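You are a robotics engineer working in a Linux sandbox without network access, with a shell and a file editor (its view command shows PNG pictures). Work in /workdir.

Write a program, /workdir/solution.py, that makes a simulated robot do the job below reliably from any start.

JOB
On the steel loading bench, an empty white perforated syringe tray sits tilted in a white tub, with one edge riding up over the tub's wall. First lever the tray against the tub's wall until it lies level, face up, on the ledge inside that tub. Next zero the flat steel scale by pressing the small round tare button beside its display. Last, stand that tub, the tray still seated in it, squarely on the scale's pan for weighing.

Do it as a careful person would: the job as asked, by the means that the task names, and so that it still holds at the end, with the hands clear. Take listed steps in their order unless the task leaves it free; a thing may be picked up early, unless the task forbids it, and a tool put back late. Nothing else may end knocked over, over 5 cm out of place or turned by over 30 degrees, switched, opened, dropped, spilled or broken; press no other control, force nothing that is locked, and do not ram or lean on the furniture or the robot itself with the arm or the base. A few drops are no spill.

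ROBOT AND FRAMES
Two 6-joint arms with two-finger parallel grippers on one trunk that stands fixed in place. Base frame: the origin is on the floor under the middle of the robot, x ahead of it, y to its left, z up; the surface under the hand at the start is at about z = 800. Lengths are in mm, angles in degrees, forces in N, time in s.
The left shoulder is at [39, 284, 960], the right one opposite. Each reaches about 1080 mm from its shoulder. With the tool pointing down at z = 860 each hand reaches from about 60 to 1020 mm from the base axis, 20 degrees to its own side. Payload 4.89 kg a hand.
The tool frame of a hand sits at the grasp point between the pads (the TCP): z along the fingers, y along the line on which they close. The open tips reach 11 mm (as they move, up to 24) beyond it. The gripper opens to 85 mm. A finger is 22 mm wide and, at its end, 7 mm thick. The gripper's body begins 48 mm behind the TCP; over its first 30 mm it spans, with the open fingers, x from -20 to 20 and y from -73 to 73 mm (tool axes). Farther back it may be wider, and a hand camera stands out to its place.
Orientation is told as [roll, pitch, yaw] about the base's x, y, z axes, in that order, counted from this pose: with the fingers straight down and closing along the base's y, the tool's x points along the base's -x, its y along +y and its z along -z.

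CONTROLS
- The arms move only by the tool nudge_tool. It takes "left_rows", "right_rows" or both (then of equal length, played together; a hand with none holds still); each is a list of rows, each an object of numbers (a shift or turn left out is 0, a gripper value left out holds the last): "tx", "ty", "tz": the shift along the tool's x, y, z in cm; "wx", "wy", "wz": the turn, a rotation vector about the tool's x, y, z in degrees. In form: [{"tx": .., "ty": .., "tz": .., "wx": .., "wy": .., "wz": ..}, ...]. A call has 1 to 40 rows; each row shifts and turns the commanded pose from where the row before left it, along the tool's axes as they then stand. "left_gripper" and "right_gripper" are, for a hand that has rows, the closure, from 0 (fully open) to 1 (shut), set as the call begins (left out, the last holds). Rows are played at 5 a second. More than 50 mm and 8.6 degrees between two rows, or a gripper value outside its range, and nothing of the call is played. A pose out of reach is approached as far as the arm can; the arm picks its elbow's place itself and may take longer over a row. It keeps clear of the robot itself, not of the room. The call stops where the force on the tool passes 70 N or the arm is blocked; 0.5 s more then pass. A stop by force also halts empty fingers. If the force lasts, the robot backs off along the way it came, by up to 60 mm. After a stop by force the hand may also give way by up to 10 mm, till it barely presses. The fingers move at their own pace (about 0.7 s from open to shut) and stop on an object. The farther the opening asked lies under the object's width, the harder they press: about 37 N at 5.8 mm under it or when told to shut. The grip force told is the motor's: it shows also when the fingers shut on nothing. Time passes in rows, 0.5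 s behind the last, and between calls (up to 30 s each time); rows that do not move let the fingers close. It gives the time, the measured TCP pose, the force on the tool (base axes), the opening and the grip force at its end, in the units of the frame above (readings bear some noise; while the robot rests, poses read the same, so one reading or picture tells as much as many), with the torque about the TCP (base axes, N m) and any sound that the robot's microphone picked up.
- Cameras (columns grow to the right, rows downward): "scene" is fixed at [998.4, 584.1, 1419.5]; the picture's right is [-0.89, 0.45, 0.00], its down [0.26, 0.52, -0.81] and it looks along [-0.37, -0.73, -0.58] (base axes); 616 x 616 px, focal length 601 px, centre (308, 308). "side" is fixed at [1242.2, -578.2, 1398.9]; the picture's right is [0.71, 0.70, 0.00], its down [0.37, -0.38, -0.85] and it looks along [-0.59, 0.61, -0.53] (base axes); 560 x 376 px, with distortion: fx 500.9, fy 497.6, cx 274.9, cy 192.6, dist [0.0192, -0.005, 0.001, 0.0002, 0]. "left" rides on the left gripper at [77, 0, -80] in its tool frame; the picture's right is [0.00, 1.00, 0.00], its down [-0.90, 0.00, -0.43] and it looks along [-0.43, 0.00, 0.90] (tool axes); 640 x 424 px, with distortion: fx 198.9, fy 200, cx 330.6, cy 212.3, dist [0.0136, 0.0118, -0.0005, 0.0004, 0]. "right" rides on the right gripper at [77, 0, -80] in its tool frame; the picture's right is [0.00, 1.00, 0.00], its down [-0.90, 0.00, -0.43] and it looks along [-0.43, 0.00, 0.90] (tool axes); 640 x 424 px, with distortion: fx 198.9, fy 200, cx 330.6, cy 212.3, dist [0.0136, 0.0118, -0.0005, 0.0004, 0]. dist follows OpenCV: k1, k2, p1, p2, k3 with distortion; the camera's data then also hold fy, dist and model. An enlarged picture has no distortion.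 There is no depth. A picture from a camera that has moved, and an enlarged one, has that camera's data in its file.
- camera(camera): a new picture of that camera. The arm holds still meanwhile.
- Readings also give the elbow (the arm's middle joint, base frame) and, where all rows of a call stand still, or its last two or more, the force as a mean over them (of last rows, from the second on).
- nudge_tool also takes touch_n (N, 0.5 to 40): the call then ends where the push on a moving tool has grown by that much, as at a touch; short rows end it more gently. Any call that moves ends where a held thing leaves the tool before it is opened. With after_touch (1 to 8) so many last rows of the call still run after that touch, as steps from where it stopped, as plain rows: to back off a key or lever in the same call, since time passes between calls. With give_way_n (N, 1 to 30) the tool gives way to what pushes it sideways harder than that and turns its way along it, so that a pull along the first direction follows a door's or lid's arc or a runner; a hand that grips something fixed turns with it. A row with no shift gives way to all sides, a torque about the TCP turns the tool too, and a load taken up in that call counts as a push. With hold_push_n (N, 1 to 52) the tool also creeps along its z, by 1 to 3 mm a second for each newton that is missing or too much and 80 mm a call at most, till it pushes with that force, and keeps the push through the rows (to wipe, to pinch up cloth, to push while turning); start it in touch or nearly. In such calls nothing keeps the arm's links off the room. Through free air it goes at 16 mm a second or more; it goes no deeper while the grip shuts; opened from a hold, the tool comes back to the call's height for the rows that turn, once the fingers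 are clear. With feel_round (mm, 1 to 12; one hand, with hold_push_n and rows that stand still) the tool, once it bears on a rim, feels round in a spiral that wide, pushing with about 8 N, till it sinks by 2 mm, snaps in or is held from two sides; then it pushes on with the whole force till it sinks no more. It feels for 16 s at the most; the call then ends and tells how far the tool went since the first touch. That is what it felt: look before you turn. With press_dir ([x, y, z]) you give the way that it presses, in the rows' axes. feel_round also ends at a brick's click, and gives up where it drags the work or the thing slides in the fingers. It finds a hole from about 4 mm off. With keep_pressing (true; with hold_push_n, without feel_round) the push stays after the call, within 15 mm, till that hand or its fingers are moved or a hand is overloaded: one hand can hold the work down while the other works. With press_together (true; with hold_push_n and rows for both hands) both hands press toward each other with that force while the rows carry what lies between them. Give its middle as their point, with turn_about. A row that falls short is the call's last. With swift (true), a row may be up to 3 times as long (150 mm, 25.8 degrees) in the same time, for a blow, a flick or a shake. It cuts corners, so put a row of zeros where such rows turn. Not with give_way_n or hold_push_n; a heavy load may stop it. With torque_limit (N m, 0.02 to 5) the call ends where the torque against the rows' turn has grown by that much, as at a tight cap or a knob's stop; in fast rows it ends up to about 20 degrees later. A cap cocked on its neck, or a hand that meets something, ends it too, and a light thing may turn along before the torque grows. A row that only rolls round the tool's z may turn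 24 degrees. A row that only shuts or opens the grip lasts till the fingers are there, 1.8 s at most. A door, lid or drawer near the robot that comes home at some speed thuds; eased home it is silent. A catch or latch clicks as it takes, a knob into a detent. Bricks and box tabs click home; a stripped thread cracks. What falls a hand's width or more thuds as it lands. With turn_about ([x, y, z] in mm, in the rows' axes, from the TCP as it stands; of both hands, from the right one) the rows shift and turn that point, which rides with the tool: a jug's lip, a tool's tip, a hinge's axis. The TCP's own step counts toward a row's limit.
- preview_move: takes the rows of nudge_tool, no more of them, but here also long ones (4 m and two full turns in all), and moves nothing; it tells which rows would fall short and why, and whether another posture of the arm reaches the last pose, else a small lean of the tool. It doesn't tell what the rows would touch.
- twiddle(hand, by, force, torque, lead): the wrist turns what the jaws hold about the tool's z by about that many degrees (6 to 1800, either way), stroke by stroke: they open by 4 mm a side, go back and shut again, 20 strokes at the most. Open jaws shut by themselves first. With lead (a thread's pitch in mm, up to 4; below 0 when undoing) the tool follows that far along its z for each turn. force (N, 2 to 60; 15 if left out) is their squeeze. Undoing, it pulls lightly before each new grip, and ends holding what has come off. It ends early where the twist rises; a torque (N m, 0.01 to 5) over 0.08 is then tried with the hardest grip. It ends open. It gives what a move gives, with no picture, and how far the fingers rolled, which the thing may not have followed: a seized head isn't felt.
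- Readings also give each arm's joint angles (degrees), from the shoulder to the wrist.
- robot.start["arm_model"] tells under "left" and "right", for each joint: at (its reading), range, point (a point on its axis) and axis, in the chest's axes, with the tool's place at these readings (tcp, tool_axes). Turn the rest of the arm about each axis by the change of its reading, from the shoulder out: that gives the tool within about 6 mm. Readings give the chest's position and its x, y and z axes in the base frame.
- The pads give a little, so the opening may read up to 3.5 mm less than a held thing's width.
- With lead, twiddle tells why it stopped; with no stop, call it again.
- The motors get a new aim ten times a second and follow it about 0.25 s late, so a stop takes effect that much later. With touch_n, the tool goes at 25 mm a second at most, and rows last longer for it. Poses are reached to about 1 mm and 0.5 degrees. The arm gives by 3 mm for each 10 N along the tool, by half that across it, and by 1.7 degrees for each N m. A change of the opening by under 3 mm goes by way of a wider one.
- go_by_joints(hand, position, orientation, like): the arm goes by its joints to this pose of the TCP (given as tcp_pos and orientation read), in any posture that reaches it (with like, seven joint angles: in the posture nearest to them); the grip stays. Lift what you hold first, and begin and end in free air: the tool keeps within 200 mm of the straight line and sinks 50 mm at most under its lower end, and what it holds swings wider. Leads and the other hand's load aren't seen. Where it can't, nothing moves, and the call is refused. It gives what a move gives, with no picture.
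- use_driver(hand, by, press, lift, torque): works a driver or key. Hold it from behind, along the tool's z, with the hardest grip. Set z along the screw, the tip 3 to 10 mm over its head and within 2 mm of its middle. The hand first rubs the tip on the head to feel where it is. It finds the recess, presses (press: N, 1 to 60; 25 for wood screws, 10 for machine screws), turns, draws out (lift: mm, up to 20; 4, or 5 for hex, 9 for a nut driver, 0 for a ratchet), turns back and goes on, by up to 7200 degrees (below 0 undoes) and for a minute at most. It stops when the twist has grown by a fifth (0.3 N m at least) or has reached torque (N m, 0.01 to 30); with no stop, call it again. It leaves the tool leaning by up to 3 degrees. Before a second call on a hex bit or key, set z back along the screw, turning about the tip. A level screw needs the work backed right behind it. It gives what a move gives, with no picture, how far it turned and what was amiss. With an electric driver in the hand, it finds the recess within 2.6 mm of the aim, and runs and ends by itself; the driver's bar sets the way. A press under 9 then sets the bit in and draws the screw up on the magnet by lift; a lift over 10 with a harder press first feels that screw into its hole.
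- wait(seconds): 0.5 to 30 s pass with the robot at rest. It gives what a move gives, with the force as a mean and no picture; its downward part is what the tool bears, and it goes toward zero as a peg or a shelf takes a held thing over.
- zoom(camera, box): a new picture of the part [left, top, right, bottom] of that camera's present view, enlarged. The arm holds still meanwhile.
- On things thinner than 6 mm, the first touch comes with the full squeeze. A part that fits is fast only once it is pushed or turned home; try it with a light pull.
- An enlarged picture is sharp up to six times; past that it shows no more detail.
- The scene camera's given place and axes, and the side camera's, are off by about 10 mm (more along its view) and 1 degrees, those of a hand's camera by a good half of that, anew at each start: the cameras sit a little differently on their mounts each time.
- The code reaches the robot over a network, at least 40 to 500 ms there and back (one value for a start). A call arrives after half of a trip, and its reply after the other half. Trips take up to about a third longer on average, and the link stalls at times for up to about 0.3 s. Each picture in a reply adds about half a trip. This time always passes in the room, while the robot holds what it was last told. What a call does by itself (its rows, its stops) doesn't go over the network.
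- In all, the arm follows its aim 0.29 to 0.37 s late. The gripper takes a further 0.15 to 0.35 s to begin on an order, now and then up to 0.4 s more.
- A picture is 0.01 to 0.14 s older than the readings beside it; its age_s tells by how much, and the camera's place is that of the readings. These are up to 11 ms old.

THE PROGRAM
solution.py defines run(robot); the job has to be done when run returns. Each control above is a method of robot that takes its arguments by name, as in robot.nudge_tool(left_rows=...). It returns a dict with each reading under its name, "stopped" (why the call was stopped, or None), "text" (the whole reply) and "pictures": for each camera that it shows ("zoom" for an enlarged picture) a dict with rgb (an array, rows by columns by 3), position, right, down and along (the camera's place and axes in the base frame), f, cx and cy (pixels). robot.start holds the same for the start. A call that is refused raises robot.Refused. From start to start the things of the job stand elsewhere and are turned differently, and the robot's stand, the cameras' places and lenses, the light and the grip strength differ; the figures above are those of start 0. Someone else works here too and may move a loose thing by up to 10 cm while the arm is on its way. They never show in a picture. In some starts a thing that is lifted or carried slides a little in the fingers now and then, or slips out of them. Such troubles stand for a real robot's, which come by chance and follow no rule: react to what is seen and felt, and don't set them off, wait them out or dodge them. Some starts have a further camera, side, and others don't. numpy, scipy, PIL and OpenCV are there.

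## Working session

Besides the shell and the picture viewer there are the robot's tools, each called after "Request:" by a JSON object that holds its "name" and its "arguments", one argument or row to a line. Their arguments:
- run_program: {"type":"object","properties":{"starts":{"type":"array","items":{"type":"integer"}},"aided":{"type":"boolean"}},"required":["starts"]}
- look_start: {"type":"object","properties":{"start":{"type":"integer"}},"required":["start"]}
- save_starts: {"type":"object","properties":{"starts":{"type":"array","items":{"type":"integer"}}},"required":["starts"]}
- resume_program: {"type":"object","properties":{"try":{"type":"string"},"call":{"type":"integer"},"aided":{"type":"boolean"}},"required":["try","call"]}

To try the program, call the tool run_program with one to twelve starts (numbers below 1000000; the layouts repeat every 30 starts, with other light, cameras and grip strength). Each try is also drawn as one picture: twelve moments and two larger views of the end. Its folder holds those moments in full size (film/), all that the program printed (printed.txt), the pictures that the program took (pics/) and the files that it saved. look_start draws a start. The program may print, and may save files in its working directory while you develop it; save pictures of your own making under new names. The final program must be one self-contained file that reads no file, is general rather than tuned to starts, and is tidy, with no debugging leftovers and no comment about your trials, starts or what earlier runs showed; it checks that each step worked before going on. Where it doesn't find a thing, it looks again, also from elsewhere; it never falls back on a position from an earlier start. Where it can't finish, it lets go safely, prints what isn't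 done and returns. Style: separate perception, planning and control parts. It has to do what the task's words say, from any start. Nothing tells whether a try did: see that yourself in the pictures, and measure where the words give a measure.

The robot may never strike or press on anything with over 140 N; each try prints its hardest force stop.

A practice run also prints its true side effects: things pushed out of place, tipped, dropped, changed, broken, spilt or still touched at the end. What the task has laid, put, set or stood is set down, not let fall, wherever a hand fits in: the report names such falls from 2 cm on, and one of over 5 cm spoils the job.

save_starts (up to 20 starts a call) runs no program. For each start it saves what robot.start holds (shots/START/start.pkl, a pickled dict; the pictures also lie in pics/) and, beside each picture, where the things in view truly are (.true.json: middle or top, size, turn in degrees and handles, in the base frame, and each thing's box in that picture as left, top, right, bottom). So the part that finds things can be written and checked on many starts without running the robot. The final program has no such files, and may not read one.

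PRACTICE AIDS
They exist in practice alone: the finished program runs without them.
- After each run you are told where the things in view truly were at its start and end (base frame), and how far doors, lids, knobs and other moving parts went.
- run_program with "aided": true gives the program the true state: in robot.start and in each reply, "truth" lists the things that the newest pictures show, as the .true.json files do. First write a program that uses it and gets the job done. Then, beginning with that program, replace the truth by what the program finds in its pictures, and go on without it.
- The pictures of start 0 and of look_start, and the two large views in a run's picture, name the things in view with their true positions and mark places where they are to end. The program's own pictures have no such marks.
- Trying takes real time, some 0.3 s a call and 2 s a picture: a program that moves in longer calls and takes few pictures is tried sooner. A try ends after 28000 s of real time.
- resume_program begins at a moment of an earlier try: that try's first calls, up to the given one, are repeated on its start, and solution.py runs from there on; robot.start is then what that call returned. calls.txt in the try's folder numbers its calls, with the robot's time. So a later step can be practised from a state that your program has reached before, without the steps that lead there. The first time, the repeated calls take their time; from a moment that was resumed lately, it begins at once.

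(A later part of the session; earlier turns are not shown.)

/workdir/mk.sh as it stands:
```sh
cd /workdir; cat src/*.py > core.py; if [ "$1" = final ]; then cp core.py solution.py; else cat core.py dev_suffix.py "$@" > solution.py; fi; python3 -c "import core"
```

Request:
{"name": "run_program", "arguments": {
  "starts": [33310,36341,39372,42403,45434,48465,51496,54527,57558,60589]
}}

```text
start 33310: the program ran to its end; ended at 160 s after 86 calls; force stops 0; side effects: none; picture: runs/028_start33310/film.png
truly, at the start (base frame, mm): empty syringe tray middle [368.0, -134.0, 900.0], turned 1.0 degrees; seat of tub A438 top [457.0, -132.0, 866.0], turned 1.0 degrees; tare button middle [693.0, 142.0, 819.0], slid to -0.0 (shut 0.0, open 2.0); empty syringe tub middle [457.0, -132.0, 848.0], turned 1.0 degrees; kitchen scale pan top [837.0, 220.0, 818.0], turned -90.0 degrees; sponge middle [509.0, 250.0, 816.0]; magnifying glass middle [514.0, 445.0, 809.0], turned -85.0 degrees; tip cap middle [577.0, -584.0, 808.0], turned -87.0 degrees; sound sample syringe middle [611.0, -582.0, 809.0], turned -87.0 degrees; batch card middle [629.0, 470.0, 800.0], turned -86.0 degrees; tip cap middle [577.0, -611.0, 808.0], turned -92.0 degrees; sound sample syringe middle [611.0, -612.0, 809.0], turned -92.0 degrees
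truly, at the end (base frame, mm): empty syringe tray middle [836.0, 221.0, 893.0], turned 0.0 degrees; seat of tub A438 top [838.0, 222.0, 884.0], turned 0.0 degrees; tare button middle [693.0, 142.0, 819.0], slid to -0.0 (shut 0.0, open 2.0); empty syringe tub middle [838.0, 222.0, 866.0], turned 0.0 degrees; kitchen scale pan top [837.0, 220.0, 818.0], turned -90.0 degrees; magnifying glass middle [514.0, 445.0, 809.0], turned -85.0 degrees; tip cap middle [577.0, -584.0, 808.0], turned -87.0 degrees; tip cap middle [577.0, -611.0, 808.0], turned -92.0 degrees; tip cap middle [577.0, -648.0, 808.0], turned -88.0 degrees; tip cap middle [577.0, -675.0, 808.0], turned -94.0 degrees; sound sample syringe middle [611.0, -582.0, 809.0], turned -87.0 degrees; sound sample syringe middle [611.0, -612.0, 809.0], turned -92.0 degrees; steel sample dish middle [610.0, -630.0, 811.0], turned -90.0 degrees; sound sample syringe middle [611.0, -647.0, 809.0], turned -88.0 degrees; cracked sample syringe middle [611.0, -677.0, 809.0], turned -94.0 degrees; batch card middle [629.0, 470.0, 800.0], turned -86.0 degrees
truly, parts that move: tare button slides from 0 (shut) to 2 (open) mm: -0 at the start, -0 to 1.6 on the way, -0 at the end; spray bottle trigger turns from 0 (shut) to 20 (open) degrees: -0 at the start, -0 to -0 on the way, -0 at the end
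The tray is seated, the scale is zeroed and the tub stands on its pan.

start 36341: the program ran to its end; ended at 166 s after 86 calls; force stops 0; side effects: none; picture: runs/028_start36341/film.png
truly, at the start (base frame, mm): empty syringe tray middle [487.0, -57.0, 900.0], turned -1.0 degrees; seat of tub A438 top [576.0, -59.0, 866.0], turned -1.0 degrees; tare button middle [844.0, 86.0, 819.0], slid to -0.0 (shut 0.0, open 2.0); empty syringe tub middle [576.0, -59.0, 848.0], turned -1.0 degrees; kitchen scale pan top [988.0, 164.0, 818.0], turned -90.0 degrees; sponge middle [660.0, 194.0, 816.0]; magnifying glass middle [665.0, 389.0, 809.0], turned -85.0 degrees; batch card middle [780.0, 414.0, 800.0], turned -86.0 degrees
truly, at the end (base frame, mm): empty syringe tray middle [987.0, 164.0, 893.0], turned 0.0 degrees; seat of tub A438 top [987.0, 163.0, 884.0], turned 0.0 degrees; tare button middle [844.0, 86.0, 819.0], slid to -0.0 (shut 0.0, open 2.0); empty syringe tub middle [987.0, 163.0, 866.0], turned 0.0 degrees; kitchen scale pan top [988.0, 164.0, 818.0], turned -90.0 degrees; tip cap middle [677.0, -584.0, 808.0], turned -87.0 degrees; sound sample syringe middle [711.0, -582.0, 809.0], turned -87.0 degrees; sound sample syringe middle [711.0, -612.0, 809.0], turned -92.0 degrees; steel sample dish middle [710.0, -630.0, 811.0], turned -90.0 degrees
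truly, parts that move: tare button slides from 0 (shut) to 2 (open) mm: -0 at the start, -0 to 1.6 on the way, -0 at the end
The tray is seated, the scale is zeroed and the tub stands on its pan.

start 39372: the program ran to its end; ended at 175 s after 83 calls; force stops 0; side effects: none; picture: runs/028_start39372/film.png
truly, at the start (base frame, mm): empty syringe tray middle [500.0, -230.0, 900.0], turned 58.0 degrees; seat of tub A438 top [547.0, -154.0, 866.0], turned 58.0 degrees; tare button middle [844.0, 92.0, 819.0], slid to -0.0 (shut 0.0, open 2.0); empty syringe tub middle [547.0, -154.0, 848.0], turned 58.0 degrees; kitchen scale pan top [988.0, 170.0, 818.0], turned -90.0 degrees; sponge middle [660.0, 200.0, 816.0]; magnifying glass middle [665.0, 395.0, 809.0], turned -85.0 degrees
truly, at the end (base frame, mm): empty syringe tray middle [989.0, 170.0, 893.0], turned 0.0 degrees; seat of tub A438 top [990.0, 170.0, 884.0], turned 0.0 degrees; tare button middle [844.0, 92.0, 819.0], slid to -0.0 (shut 0.0, open 2.0); empty syringe tub middle [990.0, 170.0, 866.0], turned 0.0 degrees; kitchen scale pan top [988.0, 170.0, 818.0], turned -90.0 degrees; tip cap middle [677.0, -584.0, 808.0], turned -87.0 degrees; tip cap middle [677.0, -611.0, 808.0], turned -92.0 degrees; tip cap middle [677.0, -648.0, 808.0], turned -88.0 degrees; tip cap middle [677.0, -675.0, 808.0], turned -94.0 degrees; sound sample syringe middle [711.0, -582.0, 809.0], turned -87.0 degrees; sound sample syringe middle [711.0, -612.0, 809.0], turned -92.0 degrees; steel sample dish middle [710.0, -630.0, 811.0], turned -90.0 degrees; sound sample syringe middle [711.0, -647.0, 809.0], turned -88.0 degrees; magnifying glass middle [665.0, 395.0, 809.0], turned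 -85.0 degrees
truly, parts that move: tare button slides from 0 (shut) to 2 (open) mm: -0 at the start, -0 to 1.6 on the way, -0 at the end; spray bottle trigger turns from 0 (shut) to 20 (open) degrees: -0 at the start, -0 to -0 on the way, -0 at the end
The tray is seated, the scale is zeroed and the tub stands on its pan.

start 42403: the program ran to its end; ended at 150 s after 89 calls; force stops 0; side effects: none; picture: runs/028_start42403/film.png
truly, at the start (base frame, mm): empty syringe tray middle [593.0, -223.0, 900.0], turned 173.0 degrees; seat of tub A438 top [505.0, -213.0, 866.0], turned 173.0 degrees; tare button middle [770.0, 142.0, 819.0], slid to -0.0 (shut 0.0, open 2.0); empty syringe tub middle [505.0, -213.0, 848.0], turned 173.0 degrees; kitchen scale pan top [914.0, 220.0, 818.0], turned -90.0 degrees; sponge middle [586.0, 250.0, 816.0]; tip cap middle [577.0, -584.0, 808.0], turned -87.0 degrees; sound sample syringe middle [611.0, -582.0, 809.0], turned -87.0 degrees; magnifying glass middle [591.0, 445.0, 809.0], turned -85.0 degrees; tip cap middle [577.0, -611.0, 808.0], turned -92.0 degrees; sound sample syringe middle [611.0, -612.0, 809.0], turned -92.0 degrees; steel sample dish middle [610.0, -630.0, 811.0], turned -90.0 degrees
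truly, at the end (base frame, mm): empty syringe tray middle [914.0, 221.0, 893.0], turned 180.0 degrees; seat of tub A438 top [912.0, 220.0, 884.0], turned 180.0 degrees; tare button middle [770.0, 142.0, 819.0], slid to -0.0 (shut 0.0, open 2.0); empty syringe tub middle [912.0, 220.0, 866.0], turned 180.0 degrees; kitchen scale pan top [914.0, 220.0, 818.0], turned -90.0 degrees; tip cap middle [577.0, -584.0, 808.0], turned -87.0 degrees; tip cap middle [577.0, -611.0, 808.0], turned -92.0 degrees; tip cap middle [577.0, -648.0, 808.0], turned -88.0 degrees; tip cap middle [577.0, -675.0, 808.0], turned -94.0 degrees; sound sample syringe middle [611.0, -582.0, 809.0], turned -87.0 degrees; sound sample syringe middle [611.0, -612.0, 809.0], turned -92.0 degrees; steel sample dish middle [610.0, -630.0, 811.0], turned -90.0 degrees; magnifying glass middle [591.0, 445.0, 809.0], turned -85.0 degrees; cracked sample syringe middle [611.0, -677.0, 809.0], turned -94.0 degrees; wiping cloth middle [628.0, 668.0, 801.0], its own corners [[525.0, 768.0, 803.0], [526.0, 571.0, 801.0], [724.0, 571.0, 801.0], [723.0, 768.0, 802.0]], 100% lying open; batch card middle [706.0, 470.0, 800.0], turned -86.0 degrees
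truly, parts that move: tare button slides from 0 (shut) to 2 (open) mm: -0 at the start, -0 to 1.6 on the way, -0 at the end; spray bottle trigger turns from 0 (shut) to 20 (open) degrees: -0 at the start, -0 to -0 on the way, -0 at the end
The tray is seated, the scale is zeroed and the tub stands on its pan.

start 45434: the program ran to its end; ended at 169 s after 99 calls; force stops 0; side effects: none; picture: runs/028_start45434/film.png
truly, at the start (base frame, mm): empty syringe tray middle [614.0, -183.0, 900.0], turned -66.0 degrees; seat of tub A438 top [651.0, -264.0, 866.0], turned -66.0 degrees; tare button middle [746.0, 92.0, 819.0], slid to -0.0 (shut 0.0, open 2.0); empty syringe tub middle [651.0, -264.0, 848.0], turned -66.0 degrees; kitchen scale pan top [890.0, 170.0, 818.0], turned -90.0 degrees; sponge middle [562.0, 200.0, 816.0]; sound sample syringe middle [661.0, -632.0, 809.0], turned -87.0 degrees; tip cap middle [627.0, -634.0, 808.0], turned -87.0 degrees; sound sample syringe middle [661.0, -662.0, 809.0], turned -92.0 degrees; tip cap middle [627.0, -661.0, 808.0], turned -92.0 degrees; magnifying glass middle [567.0, 395.0, 809.0], turned -85.0 degrees; steel sample dish middle [660.0, -680.0, 811.0], turned -90.0 degrees; sound sample syringe middle [661.0, -697.0, 809.0], turned -88.0 degrees; tip cap middle [627.0, -698.0, 808.0], turned -88.0 degrees; cracked sample syringe middle [661.0, -727.0, 809.0], turned -94.0 degrees; tip cap middle [627.0, -725.0, 808.0], turned -94.0 degrees
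truly, at the end (base frame, mm): empty syringe tray middle [888.0, 173.0, 893.0], turned 1.0 degrees; seat of tub A438 top [888.0, 170.0, 884.0], turned 1.0 degrees; tare button middle [746.0, 92.0, 819.0], slid to -0.0 (shut 0.0, open 2.0); empty syringe tub middle [888.0, 170.0, 866.0], turned 1.0 degrees; kitchen scale pan top [890.0, 170.0, 818.0], turned -90.0 degrees; tip cap middle [627.0, -634.0, 808.0], turned -87.0 degrees; tip cap middle [627.0, -661.0, 808.0], turned -92.0 degrees; tip cap middle [627.0, -698.0, 808.0], turned -88.0 degrees; magnifying glass middle [567.0, 395.0, 809.0], turned -85.0 degrees; sound sample syringe middle [661.0, -632.0, 809.0], turned -87.0 degrees; tip cap middle [627.0, -725.0, 808.0], turned -94.0 degrees; sound sample syringe middle [661.0, -662.0, 809.0], turned -92.0 degrees; steel sample dish middle [660.0, -680.0, 811.0], turned -90.0 degrees; sound sample syringe middle [661.0, -697.0, 809.0], turned -88.0 degrees; wiping cloth middle [678.0, 618.0, 801.0], its own corners [[575.0, 718.0, 803.0], [576.0, 521.0, 801.0], [774.0, 521.0, 801.0], [773.0, 718.0, 802.0]], 100% lying open; cracked sample syringe middle [661.0, -727.0, 809.0], turned -94.0 degrees
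truly, parts that move: tare button slides from 0 (shut) to 2 (open) mm: -0 at the start, -0 to 1.5 on the way, -0 at the end
The tray is seated, the scale is zeroed and the tub stands on its pan.

start 48465: the program ran to its end; ended at 157 s after 86 calls; force stops 0; side effects: none; picture: runs/028_start48465/film.png
truly, at the start (base frame, mm): empty syringe tray middle [575.0, -253.0, 900.0], turned 150.0 degrees; seat of tub A438 top [498.0, -209.0, 866.0], turned 150.0 degrees; tare button middle [794.0, 0.0, 819.0], slid to -0.0 (shut 0.0, open 2.0); empty syringe tub middle [498.0, -209.0, 848.0], turned 150.0 degrees; kitchen scale pan top [938.0, 78.0, 818.0], turned -90.0 degrees; magnifying glass middle [615.0, 303.0, 809.0], turned -85.0 degrees; sponge middle [610.0, 108.0, 816.0]; batch card middle [730.0, 328.0, 800.0], turned -86.0 degrees; ink pad middle [885.0, 298.0, 808.0], turned -90.0 degrees; spray bottle trigger middle [1018.0, 312.0, 1025.0], turned to -0.0 degrees (shut 0.0, open 20.0); bench scale middle [920.0, 78.0, 809.0], turned -90.0 degrees; rubber stamp middle [870.0, 428.0, 839.0], turned -90.0 degrees; tip cap middle [627.0, -683.0, 808.0], turned -87.0 degrees; spray bottle middle [1030.0, 277.0, 935.0], turned -70.0 degrees; sound sample syringe middle [661.0, -682.0, 809.0], turned -87.0 degrees; tip cap middle [627.0, -711.0, 808.0], turned -92.0 degrees
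truly, at the end (base frame, mm): empty syringe tray middle [941.0, 80.0, 893.0], turned -180.0 degrees; seat of tub A438 top [939.0, 80.0, 884.0], turned -179.0 degrees; tare button middle [794.0, 0.0, 819.0], slid to -0.0 (shut 0.0, open 2.0); empty syringe tub middle [939.0, 80.0, 866.0], turned -179.0 degrees; kitchen scale pan top [938.0, 78.0, 818.0], turned -90.0 degrees; tip cap middle [627.0, -683.0, 808.0], turned -87.0 degrees; tip cap middle [627.0, -711.0, 808.0], turned -92.0 degrees; wiping cloth middle [678.0, 568.0, 801.0], its own corners [[575.0, 668.0, 803.0], [576.0, 471.0, 801.0], [774.0, 471.0, 801.0], [773.0, 669.0, 802.0]], 100% lying open; sound sample syringe middle [661.0, -682.0, 809.0], turned -87.0 degrees; tip cap middle [627.0, -748.0, 808.0], turned -88.0 degrees; sound sample syringe middle [661.0, -712.0, 809.0], turned -92.0 degrees; steel sample dish middle [660.0, -730.0, 811.0], turned -90.0 degrees; tip cap middle [628.0, -774.0, 808.0], turned -94.0 degrees
truly, parts that move: tare button slides from 0 (shut) to 2 (open) mm: -0 at the start, -0 to 1.6 on the way, -0 at the end; spray bottle trigger turns from 0 (shut) to 20 (open) degrees: -0 at the start, -0 to -0 on the way, -0 at the end
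The tray is seated, the scale is zeroed and the tub stands on its pan.

start 51496: the program ran to its end; ended at 144 s after 83 calls; force stops 0; side effects: none; picture: runs/028_start51496/film.png
truly, at the start (base frame, mm): empty syringe tray middle [580.0, -32.0, 900.0], turned -131.0 degrees; seat of tub A438 top [522.0, -99.0, 866.0], turned -131.0 degrees; tare button middle [768.0, 92.0, 819.0], slid to -0.0 (shut 0.0, open 2.0); empty syringe tub middle [522.0, -99.0, 848.0], turned -131.0 degrees; kitchen scale pan top [912.0, 170.0, 818.0], turned -90.0 degrees; sponge middle [584.0, 200.0, 816.0]; magnifying glass middle [589.0, 395.0, 809.0], turned -85.0 degrees; marker cap middle [822.0, -137.0, 808.0], turned 8.0 degrees; felt marker middle [815.0, -84.0, 808.0], turned 8.0 degrees; batch card middle [704.0, 420.0, 800.0], turned -86.0 degrees
truly, at the end (base frame, mm): empty syringe tray middle [912.0, 169.0, 893.0], turned 180.0 degrees; seat of tub A438 top [910.0, 169.0, 884.0], turned 180.0 degrees; tare button middle [768.0, 92.0, 819.0], slid to -0.0 (shut 0.0, open 2.0); empty syringe tub middle [910.0, 169.0, 866.0], turned 180.0 degrees; kitchen scale pan top [912.0, 170.0, 818.0], turned -90.0 degrees; tip cap middle [577.0, -634.0, 808.0], turned -87.0 degrees; tip cap middle [577.0, -661.0, 808.0], turned -92.0 degrees; sound sample syringe middle [611.0, -632.0, 809.0], turned -87.0 degrees; tip cap middle [577.0, -698.0, 808.0], turned -88.0 degrees; sound sample syringe middle [611.0, -662.0, 809.0], turned -92.0 degrees; tip cap middle [577.0, -725.0, 808.0], turned -94.0 degrees; steel sample dish middle [610.0, -680.0, 811.0], turned -90.0 degrees; wiping cloth middle [628.0, 618.0, 801.0], its own corners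 [[525.0, 718.0, 803.0], [526.0, 521.0, 801.0], [724.0, 521.0, 801.0], [723.0, 718.0, 802.0]], 100% lying open; sound sample syringe middle [611.0, -697.0, 809.0], turned -88.0 degrees; cracked sample syringe middle [611.0, -727.0, 809.0], turned -94.0 degrees; magnifying glass middle [589.0, 395.0, 809.0], turned -85.0 degrees
truly, parts that move: tare button slides from 0 (shut) to 2 (open) mm: -0 at the start, -0 to 1.5 on the way, -0 at the end; spray bottle trigger turns from 0 (shut) to 20 (open) degrees: -0 at the start, -0 to -0 on the way, -0 at the end
The tray is seated, the scale is zeroed and the tub stands on its pan.

start 54527: the program ran to its end; ended at 219 s after 119 calls; force stops 0; side effects: tray bench was dropped, not set down; tub empty was dropped, not set down; picture: runs/028_start54527/film.png
truly, at the start (base frame, mm): empty syringe tray middle [418.0, -254.0, 900.0], turned -22.0 degrees; seat of tub A438 top [501.0, -287.0, 866.0], turned -22.0 degrees; tare button middle [794.0, 43.0, 819.0], slid to -0.0 (shut 0.0, open 2.0); empty syringe tub middle [501.0, -287.0, 848.0], turned -22.0 degrees; kitchen scale pan top [938.0, 121.0, 818.0], turned -90.0 degrees; sponge middle [610.0, 151.0, 816.0]; magnifying glass middle [615.0, 346.0, 809.0], turned -85.0 degrees; tip cap middle [627.0, -633.0, 808.0], turned -87.0 degrees; sound sample syringe middle [661.0, -632.0, 809.0], turned -87.0 degrees; tip cap middle [627.0, -661.0, 808.0], turned -92.0 degrees; sound sample syringe middle [661.0, -662.0, 809.0], turned -92.0 degrees; glass syringe middle [843.0, -584.0, 854.0], turned -90.0 degrees; steel sample dish middle [660.0, -680.0, 811.0], turned -90.0 degrees; glass syringe middle [843.0, -604.0,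 854.0], turned -90.0 degrees; tip cap middle [627.0, -698.0, 808.0], turned -88.0 degrees; glass syringe middle [855.0, -594.0, 854.0], turned -90.0 degrees
truly, at the end (base frame, mm): empty syringe tray middle [940.0, 121.0, 893.0], turned -1.0 degrees; seat of tub A438 top [939.0, 121.0, 884.0], turned -1.0 degrees; tare button middle [794.0, 43.0, 819.0], slid to -0.0 (shut 0.0, open 2.0); empty syringe tub middle [939.0, 121.0, 866.0], turned -1.0 degrees; kitchen scale pan top [938.0, 121.0, 818.0], turned -90.0 degrees; tip cap middle [627.0, -633.0, 808.0], turned -87.0 degrees; tip cap middle [627.0, -661.0, 808.0], turned -92.0 degrees; tip cap middle [627.0, -698.0, 808.0], turned -88.0 degrees; sound sample syringe middle [661.0, -632.0, 809.0], turned -87.0 degrees; tip cap middle [628.0, -724.0, 808.0], turned -94.0 degrees; sound sample syringe middle [661.0, -662.0, 809.0], turned -92.0 degrees; steel sample dish middle [660.0, -680.0, 811.0], turned -90.0 degrees; wiping cloth middle [678.0, 618.0, 801.0], its own corners [[575.0, 718.0, 803.0], [576.0, 521.0, 801.0], [774.0, 521.0, 801.0], [773.0, 719.0, 802.0]], 100% lying open; sound sample syringe middle [661.0, -697.0, 809.0], turned -88.0 degrees; cracked sample syringe middle [661.0, -727.0, 809.0], turned -94.0 degrees; magnifying glass middle [615.0, 346.0, 809.0], turned -85.0 degrees
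truly, parts that move: tare button slides from 0 (shut) to 2 (open) mm: -0 at the start, -0 to 1.6 on the way, -0 at the end; spray bottle trigger turns from 0 (shut) to 20 (open) degrees: -0 at the start, -0 to -0 on the way, -0 at the end
The tray is seated, the scale is zeroed and the tub stands on its pan.

start 57558: the program ran to its end; ended at 150 s after 95 calls; force stops 0; side effects: none; picture: runs/028_start57558/film.png
truly, at the start (base frame, mm): empty syringe tray middle [446.0, -243.0, 900.0], turned 5.0 degrees; seat of tub A438 top [535.0, -236.0, 866.0], turned 5.0 degrees; tare button middle [692.0, 92.0, 819.0], slid to -0.0 (shut 0.0, open 2.0); empty syringe tub middle [535.0, -236.0, 848.0], turned 5.0 degrees; kitchen scale pan top [836.0, 170.0, 818.0], turned -90.0 degrees; sponge middle [508.0, 200.0, 816.0]; magnifying glass middle [513.0, 395.0, 809.0], turned -85.0 degrees; tip cap middle [577.0, -634.0, 808.0], turned -87.0 degrees; sound sample syringe middle [611.0, -632.0, 809.0], turned -87.0 degrees; batch card middle [628.0, 420.0, 800.0], turned -86.0 degrees; bench scale middle [818.0, 170.0, 809.0], turned -90.0 degrees; tip cap middle [577.0, -661.0, 808.0], turned -92.0 degrees; sound sample syringe middle [611.0, -662.0, 809.0], turned -92.0 degrees; steel sample dish middle [610.0, -680.0, 811.0], turned -90.0 degrees; ink pad middle [783.0, 390.0, 808.0], turned -90.0 degrees; tip cap middle [577.0, -698.0, 808.0], turned -88.0 degrees
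truly, at the end (base frame, mm): empty syringe tray middle [838.0, 167.0, 893.0], turned 0.0 degrees; seat of tub A438 top [837.0, 168.0, 884.0], turned 0.0 degrees; tare button middle [692.0, 92.0, 819.0], slid to -0.0 (shut 0.0, open 2.0); empty syringe tub middle [837.0, 168.0, 866.0], turned 0.0 degrees; kitchen scale pan top [836.0, 170.0, 818.0], turned -90.0 degrees; tip cap middle [577.0, -634.0, 808.0], turned -87.0 degrees; tip cap middle [577.0, -661.0, 808.0], turned -92.0 degrees; tip cap middle [577.0, -698.0, 808.0], turned -88.0 degrees; magnifying glass middle [513.0, 395.0, 809.0], turned -85.0 degrees; wiping cloth middle [628.0, 618.0, 801.0], its own corners [[525.0, 718.0, 803.0], [526.0, 521.0, 801.0], [724.0, 521.0, 801.0], [723.0, 718.0, 802.0]], 100% lying open; tip cap middle [577.0, -725.0, 808.0], turned -94.0 degrees; steel sample dish middle [610.0, -680.0, 811.0], turned -90.0 degrees; sound sample syringe middle [611.0, -697.0, 809.0], turned -88.0 degrees; cracked sample syringe middle [611.0, -727.0, 809.0], turned -94.0 degrees; batch card middle [628.0, 420.0, 800.0], turned -86.0 degrees
truly, parts that move: tare button slides from 0 (shut) to 2 (open) mm: -0 at the start, -0 to 1.5 on the way, -0 at the end; spray bottle trigger turns from 0 (shut) to 20 (open) degrees: -0 at the start, -0 to -0 on the way, -0 at the end
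The tray is seated, the scale is zeroed and the tub stands on its pan.

start 60589: the program ran to its end; ended at 162 s after 93 calls; force stops 0; side effects: none; picture: runs/028_start60589/film.png
truly, at the start (base frame, mm): empty syringe tray middle [596.0, -180.0, 900.0], turned -66.0 degrees; seat of tub A438 top [632.0, -261.0, 866.0], turned -66.0 degrees; tare button middle [794.0, 47.0, 819.0], slid to -0.0 (shut 0.0, open 2.0); empty syringe tub middle [632.0, -261.0, 848.0], turned -66.0 degrees; kitchen scale pan top [938.0, 125.0, 818.0], turned -90.0 degrees; sponge middle [610.0, 155.0, 816.0]; magnifying glass middle [615.0, 350.0, 809.0], turned -85.0 degrees; batch card middle [730.0, 375.0, 800.0], turned -86.0 degrees
truly, at the end (base frame, mm): empty syringe tray middle [936.0, 127.0, 893.0], turned 0.0 degrees; seat of tub A438 top [938.0, 128.0, 884.0], turned 0.0 degrees; tare button middle [794.0, 47.0, 819.0], slid to -0.0 (shut 0.0, open 2.0); empty syringe tub middle [938.0, 128.0, 866.0], turned 0.0 degrees; kitchen scale pan top [938.0, 125.0, 818.0], turned -90.0 degrees; tip cap middle [627.0, -634.0, 808.0], turned -87.0 degrees; tip cap middle [627.0, -661.0, 808.0], turned -92.0 degrees; tip cap middle [627.0, -698.0, 808.0], turned -88.0 degrees; sound sample syringe middle [661.0, -632.0, 809.0], turned -87.0 degrees; tip cap middle [627.0, -725.0, 808.0], turned -94.0 degrees; sound sample syringe middle [661.0, -662.0, 809.0], turned -92.0 degrees; steel sample dish middle [660.0, -680.0, 811.0], turned -90.0 degrees; wiping cloth middle [678.0, 618.0, 801.0], its own corners [[575.0, 718.0, 803.0], [576.0, 521.0, 801.0], [774.0, 521.0, 801.0], [773.0, 718.0, 802.0]], 100% lying open; sound sample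 syringe middle [661.0, -697.0, 809.0], turned -88.0 degrees; cracked sample syringe middle [661.0, -727.0, 809.0], turned -94.0 degrees; magnifying glass middle [615.0, 350.0, 809.0], turned -85.0 degrees
truly, parts that move: tare button slides from 0 (shut) to 2 (open) mm: -0 at the start, -0 to 1.6 on the way, -0 at the end; spray bottle trigger turns from 0 (shut) to 20 (open) degrees: -0 at the start, -0 to -0 on the way, -0 at the end
The tray is seated, the scale is zeroed and the tub stands on its pan.
```

View /workdir/runs/028_start54527/film.png

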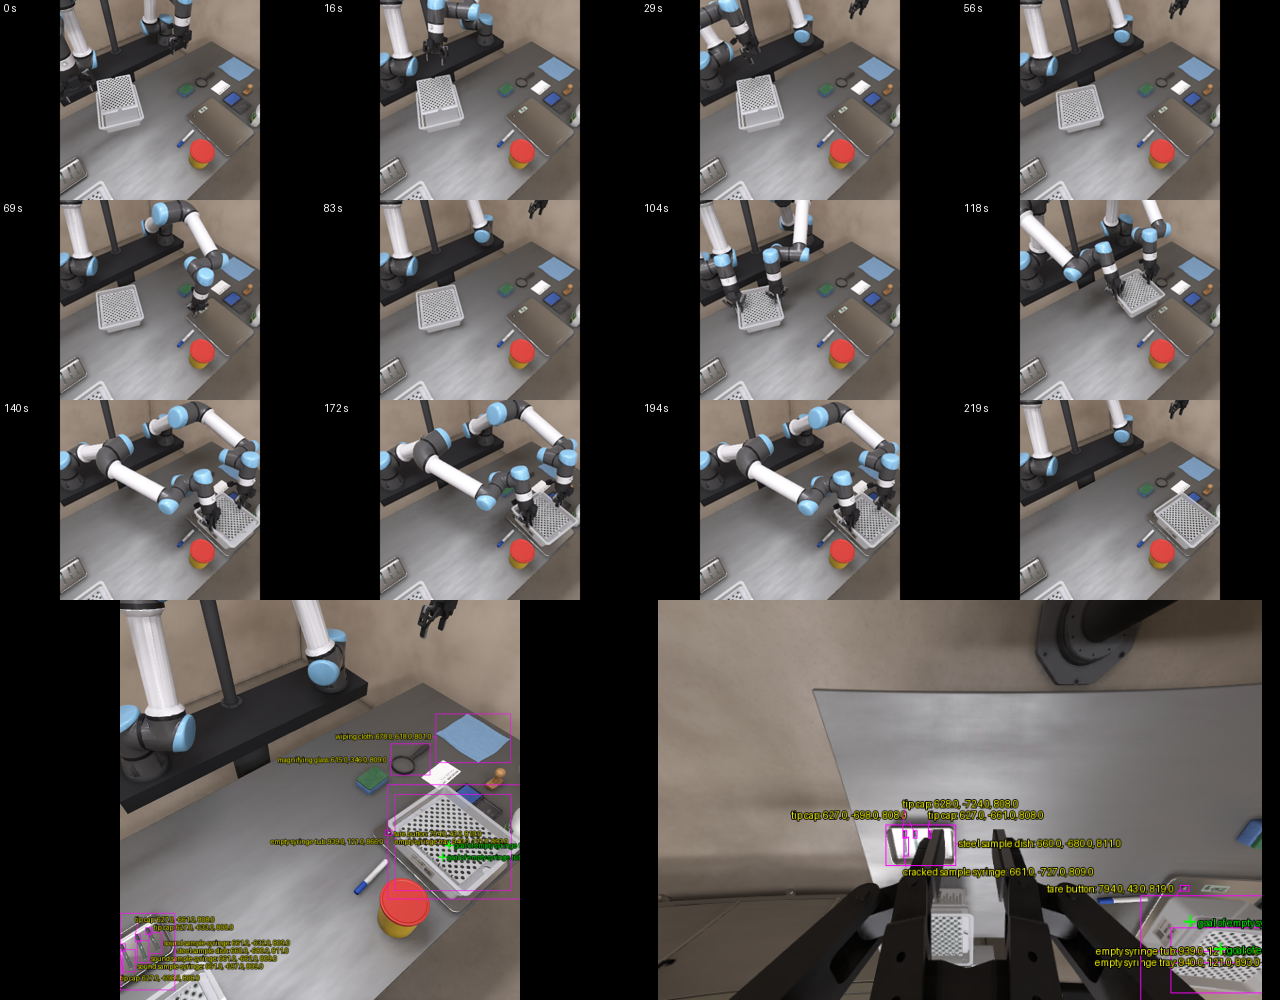

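```bash
cd /workdir/runs/028_start54527 && ls; ls film pics; cat printed.txt; cut -c1-220 calls.txt | sed -n 45,125p
```

```text
calls.txt
film
film.png
pics
printed.txt
solution.py
film:
00_0s.png
01_16s.png
02_29s.png
03_56s.png
04_69s.png
05_83s.png
06_104s.png
07_118s.png
08_140s.png
09_172s.png
10_194s.png
11_219s.png

pics:
000_left.json
000_left.png
000_right.json
000_right.png
000_scene.json
000_scene.png
000_side.json
000_side.png
001_scene.json
001_scene.png
005_zoom.json
005_zoom.png
006_zoom.json
006_zoom.png
007_zoom.json
007_zoom.png
011_zoom.json
011_zoom.png
013_zoom.json
013_zoom.png
017_zoom.json
017_zoom.png
019_zoom.json
019_zoom.png
022_zoom.json
022_zoom.png
023_zoom.json
023_zoom.png
024_zoom.json
024_zoom.png
027_zoom.json
027_zoom.png
033_zoom.json
033_zoom.png
036_scene.json
036_scene.png
037_zoom.json
037_zoom.png
040_zoom.json
040_zoom.png
042_zoom.json
042_zoom.png
050_zoom.json
050_zoom.png
051_zoom.json
051_zoom.png
055_zoom.json
055_zoom.png
059_zoom.json
059_zoom.png
068_zoom.json
068_zoom.png
072_zoom.json
072_zoom.png
075_zoom.json
075_zoom.png
079_zoom.json
079_zoom.png
082_zoom.json
082_zoom.png
083_zoom.json
083_zoom.png
087_zoom.json
087_zoom.png
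090_zoom.json
090_zoom.png
103_zoom.json
103_zoom.png
105_zoom.json
105_zoom.png
109_zoom.json
109_zoom.png
117_zoom.json
117_zoom.png
120_zoom.json
120_zoom.png
124_zoom.json
124_zoom.png
125_zoom.json
125_zoom.png
126_zoom.json
126_zoom.png
129_zoom.json
129_zoom.png
141_zoom.json
141_zoom.png
143_zoom.json
143_zoom.png
The tray is seated, the scale is zeroed and the tub stands on its pan.
45 89.0 s nudge_tool
46 93.7 s nudge_tool
47 93.8 s zoom
48 97.2 s nudge_tool
49 99.5 s nudge_tool
50 102.0 s nudge_tool
51 104.2 s nudge_tool
52 104.4 s preview_move
53 106.2 s nudge_tool
54 106.4 s zoom
55 107.0 s preview_move
56 110.0 s nudge_tool
57 110.2 s zoom
58 110.7 s preview_move
59 113.7 s nudge_tool
60 113.9 s zoom
61 114.4 s preview_move
62 117.6 s nudge_tool
63 117.7 s zoom
64 118.2 s preview_move
65 121.3 s nudge_tool
66 121.5 s zoom
67 122.0 s zoom
68 123.0 s preview_move
69 126.2 s nudge_tool
70 126.4 s zoom
71 126.9 s preview_move
72 130.2 s nudge_tool
73 130.4 s zoom
74 132.9 s nudge_tool
75 136.5 s nudge_tool
76 138.8 s nudge_tool
77 140.5 s nudge_tool
78 142.7 s nudge_tool
79 144.4 s nudge_tool
80 145.8 s nudge_tool
81 150.5 s nudge_tool
82 154.6 s nudge_tool
83 154.8 s zoom
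84 157.5 s nudge_tool
85 157.7 s zoom
86 162.1 s nudge_tool
87 166.8 s nudge_tool
88 167.0 s zoom
89 170.2 s nudge_tool
90 172.4 s nudge_tool
91 175.1 s nudge_tool
92 177.4 s nudge_tool
93 177.6 s preview_move
94 179.2 s nudge_tool
95 179.4 s zoom
96 179.9 s preview_move
97 181.2 s nudge_tool
98 181.4 s zoom
99 181.9 s preview_move
100 183.2 s nudge_tool
101 183.4 s zoom
102 183.9 s zoom
103 184.6 s zoom
104 185.8 s preview_move
105 187.2 s nudge_tool
106 187.4 s zoom
107 190.0 s nudge_tool
108 193.7 s nudge_tool
109 196.2 s nudge_tool
110 197.8 s nudge_tool
111 200.1 s nudge_tool
112 201.8 s nudge_tool
113 203.0 s nudge_tool
114 207.7 s nudge_tool
115 211.7 s nudge_tool
116 211.9 s zoom
117 214.6 s nudge_tool
118 214.8 s zoom
119 219.2 s nudge_tool
```

```bash
cd /workdir && cp solution.py final_v028.py && cat dev_suffix.py && cat summ2.py && ls && sh mk.sh
```

```text
# ---------------- DEV LOGGING ----------------
import time as _time
_log=open('log.txt','w')
def _L(*a): print(*a,file=_log,flush=True)
def _f(x):
    if isinstance(x,Sighting): return 'S(%s,%d,%s)'%(x.view.camera,x.count,_f(x.pose))
    if isinstance(x,np.ndarray) and x.shape==(4,4): return '[%.1f %.1f %.1f y%.1f t%.1f]'%(*x[:3,3],yaw_of(x),tilt_of(x))
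    if isinstance(x,np.ndarray): return str(np.round(x,1).tolist())
    if isinstance(x,dict): return '{'+', '.join('%s:%s'%(k,_f(v)) for k,v in x.items())+'}'
    if isinstance(x,(tuple,list)): return '('+', '.join(map(_f,x[:4]))+('..' if len(x)>4 else '')+')'
    if isinstance(x,(float,np.floating)): return '%.2f'%x
    if isinstance(x,(str,int,bool,np.bool_)) or x is None: return str(x)
    return '_'
def _wrap(owner,name,args=False):
    g=owner.get(name) if isinstance(owner,dict) else getattr(owner,name,None)
    if g is None: return
    def w(*a,**k):
        r=g(*a,**k); _L('  >',name,' '.join(_f(x) for x in a if isinstance(x,(str,list))) if args else '','=',_f(r)); return r
    if isinstance(owner,dict): owner[name]=w
    else: setattr(owner,name,w)
for _n in ('sight_tray','glance_at_scale'): _wrap(Eyes,_n,True)
for _n in ('search_tilted_tray','calibrate_on_tray'): _wrap(Eyes,_n)
for _n in ('calibrate','plan_carry','plan_drag','display_reads_zero','spot_scales'): _wrap(globals(),_n)
for _n in ('seat_tray','tare_scale','weigh_tub','press_once','carry_once','lever_once','drag_once','tub_stands_at','tray_has_moved','scale_has_moved'): _wrap(Job,_n)
_wrap(Carrier,'allow_for_slide')
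class _Spy:
    def __init__(s,r): s.r=r; s.start=r.start; s.Refused=r.Refused; s.n=0; s.T={}
    def __getattr__(s,name):
        g=getattr(s.r,name)
        def w(**k):
            r=g(**k); s.n+=1
            if 'clock' in r:
                hs=[h for h in HANDS if h+'_rows' in k] or HANDS
                extra={a:b for a,b in r.items() if not a.startswith(('stopped','left_','right_','chest','left joints','right joints')) and a not in('text','clock','truth','pictures','stopped')}
                _L(s.n,name[:5],r['clock'],{a:(len(b) if isinstance(b,list) else round(b,2)) for a,b in k.items()},*['| %s %s F%s T%s g%s/%s'%(r[h+'_tcp_pos'],r[h+'_orientation'],r[h+'_wrist_force'],r[h+'_torque'],r[h+'_finger_gap'],r[h+'_grip_force']) for h in hs],'STOP '+r['stopped'].replace('stopped in ','').replace('the force on the tool changed by as much as was asked','touch').split('; the commanded')[0] if r['stopped'] else '','EXTRA '+str(extra) if extra else '')
            else:
                _L(s.n,name,k.get('camera',''),k.get('box',''),r['text'][:200] if name=='preview_move' else '')
            for t in r.get('truth') or []:
                v=(t.get('centre',t.get('top')),t.get('yaw'),t.get('tilt')); o=s.T.get(t['name']); s.T[t['name']]=v
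                if t['name'] in('empty syringe tray','empty syringe tub','kitchen scale pan'):
                    if o!=v: _L('   TRUE',t['name'][-4:],*v)
                elif o and v[0] and 'seat' not in t['name'] and 'syringe' not in t['name'] and 'cap' not in t['name'] and np.linalg.norm(np.subtract(o[0],v[0]))>2.5: _L('   OTHER',t['name'],o,v)
            return r
        return w
_run=run
def run(robot):
    t=_time.process_time()
    _run(_Spy(robot))
    _L('cpu',_time.process_time()-t)
import sys,glob,re
for d in sorted(glob.glob('runs/%s_*'%sys.argv[1]),key=lambda d:int(d.split('start')[1])):
    L=open(d+'/log.txt').read().split('\n'); out=[]; n=0; zs=[]; counts=[]; first=None; phase=0; tilt=0
    for l in L:
        m=re.match(r'(\d+) ',l)
        if m: n=int(m.group(1))
        if 'plan_carry' in l: phase=1
        if 'TRUE  tub' in l:
            v=[int(float(x)) for x in re.findall(r'-?[\d.]+',l)]; tilt=max(tilt,v[-1])
            if first is None: first=v
            elif not phase and max(abs(a-b) for a,b in zip(v[:3],first))>2: out.append('%d:TUBMOVED%s'%(n,v)); first=v
        if 'TRUE  pan' in l and n>2: out.append('%d:PAN'%n+l[12:])
        if 'sight_tray' in l: m=re.search(r'S\(\w+,(\d+)',l); counts.append(int(m.group(1)) if m else 0)
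        if 'allow_for_slide  = True' in l: out.append('slid')
        if 'has_moved' in l and 'True' in l: out.append('%d:'%n+l.split()[1].upper())
        if 'fall short' in l: out.append(l[:150])
        if 'calibrate  = None' in l: out.append('CALFAIL')
        if 'reads_zero' in l and 'True' not in l: out.append('%d:'%n+l.strip())
        if 'glance_at_scale' in l and 'None' in l: out.append('%d:NOSCALE'%n)
        if 'OTHER' in l: out.append('%d:'%n+l.strip())
        if 'STOP' in l and 'touch' not in l.split('STOP')[1]: out.append('%d:STOP'%n+l.split('STOP')[1][:90])
        if 'heard' in l: out.append(re.search(r"'heard': '([^']*)'",l).group(1))
        if re.match(r'  > \w+_once',l): out.append(l.split()[1][:5])
    print(d[14:],' '.join(out),'| tilt',tilt,'least holes',sorted(counts)[:3],open(d+'/printed.txt').read()[-300:].strip().replace('The tray is seated, the scale is zeroed and the tub stands on its pan.','OK'))
core.py
dev_suffix.py
edit.py
final_v028.py
geo1.py
geo2.py
lg.sh
lib0.py
mk.sh
mont.py
pics
runs
shots
solution.py
src
start0
summ.py
summ2.py
t2.py
t3.py
t4.py
t5.py
t6.py
t7.py
t8.py
t9.py
t_bank.py
t_cond.py
t_first.py
t_first2.py
t_gain.py
t_gain2.py
t_plan.py
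t_sc2.py
t_sc3.py
t_sc4.py
t_sc5.py
t_scale.py
t_tray.py
tmp
tools_common.py
x_cal.py
x_carry.py
x_fault.py
x_ids.py
x_move.py
x_press.py
x_reach.py
x_sc.py
x_tip.py
```

Request:
{"name": "run_program", "arguments": {
  "starts": [54527],
  "aided": true
}}

```text
start 54527: the program ran to its end; ended at 162 s after 86 calls; force stops 0; side effects: none; picture: runs/029_start54527/film.png
truly, at the start (base frame, mm): empty syringe tray middle [418.0, -254.0, 900.0], turned -22.0 degrees; seat of tub A438 top [501.0, -287.0, 866.0], turned -22.0 degrees; tare button middle [794.0, 43.0, 819.0], slid to -0.0 (shut 0.0, open 2.0); empty syringe tub middle [501.0, -287.0, 848.0], turned -22.0 degrees; kitchen scale pan top [938.0, 121.0, 818.0], turned -90.0 degrees; sponge middle [610.0, 151.0, 816.0]; magnifying glass middle [615.0, 346.0, 809.0], turned -85.0 degrees; tip cap middle [627.0, -633.0, 808.0], turned -87.0 degrees; sound sample syringe middle [661.0, -632.0, 809.0], turned -87.0 degrees; tip cap middle [627.0, -661.0, 808.0], turned -92.0 degrees; sound sample syringe middle [661.0, -662.0, 809.0], turned -92.0 degrees; glass syringe middle [843.0, -584.0, 854.0], turned -90.0 degrees; steel sample dish middle [660.0, -680.0, 811.0], turned -90.0 degrees; glass syringe middle [843.0, -604.0, 854.0], turned -90.0 degrees; tip cap middle [627.0, -698.0, 808.0], turned -88.0 degrees; glass syringe middle [855.0, -594.0, 854.0], turned -90.0 degrees
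truly, at the end (base frame, mm): empty syringe tray middle [938.0, 122.0, 893.0], turned 0.0 degrees; seat of tub A438 top [941.0, 122.0, 884.0], turned 0.0 degrees; tare button middle [794.0, 43.0, 819.0], slid to -0.0 (shut 0.0, open 2.0); empty syringe tub middle [941.0, 122.0, 866.0], turned 0.0 degrees; kitchen scale pan top [938.0, 121.0, 818.0], turned -90.0 degrees; tip cap middle [627.0, -633.0, 808.0], turned -87.0 degrees; tip cap middle [627.0, -661.0, 808.0], turned -92.0 degrees; tip cap middle [627.0, -698.0, 808.0], turned -88.0 degrees; sound sample syringe middle [661.0, -632.0, 809.0], turned -87.0 degrees; tip cap middle [628.0, -724.0, 808.0], turned -94.0 degrees; sound sample syringe middle [661.0, -662.0, 809.0], turned -92.0 degrees; wiping cloth middle [678.0, 618.0, 801.0], its own corners [[575.0, 718.0, 803.0], [576.0, 521.0, 801.0], [774.0, 521.0, 801.0], [773.0, 719.0, 802.0]], 100% lying open; steel sample dish middle [660.0, -680.0, 811.0], turned -90.0 degrees; sound sample syringe middle [661.0, -697.0, 809.0], turned -88.0 degrees; cracked sample syringe middle [661.0, -727.0, 809.0], turned -94.0 degrees; magnifying glass middle [615.0, 346.0, 809.0], turned -85.0 degrees
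truly, parts that move: tare button slides from 0 (shut) to 2 (open) mm: -0 at the start, -0 to 1.6 on the way, -0 at the end; spray bottle trigger turns from 0 (shut) to 20 (open) degrees: -0 at the start, -0 to -0 on the way, -0 at the end
The tray is seated, the scale is zeroed and the tub stands on its pan.
```

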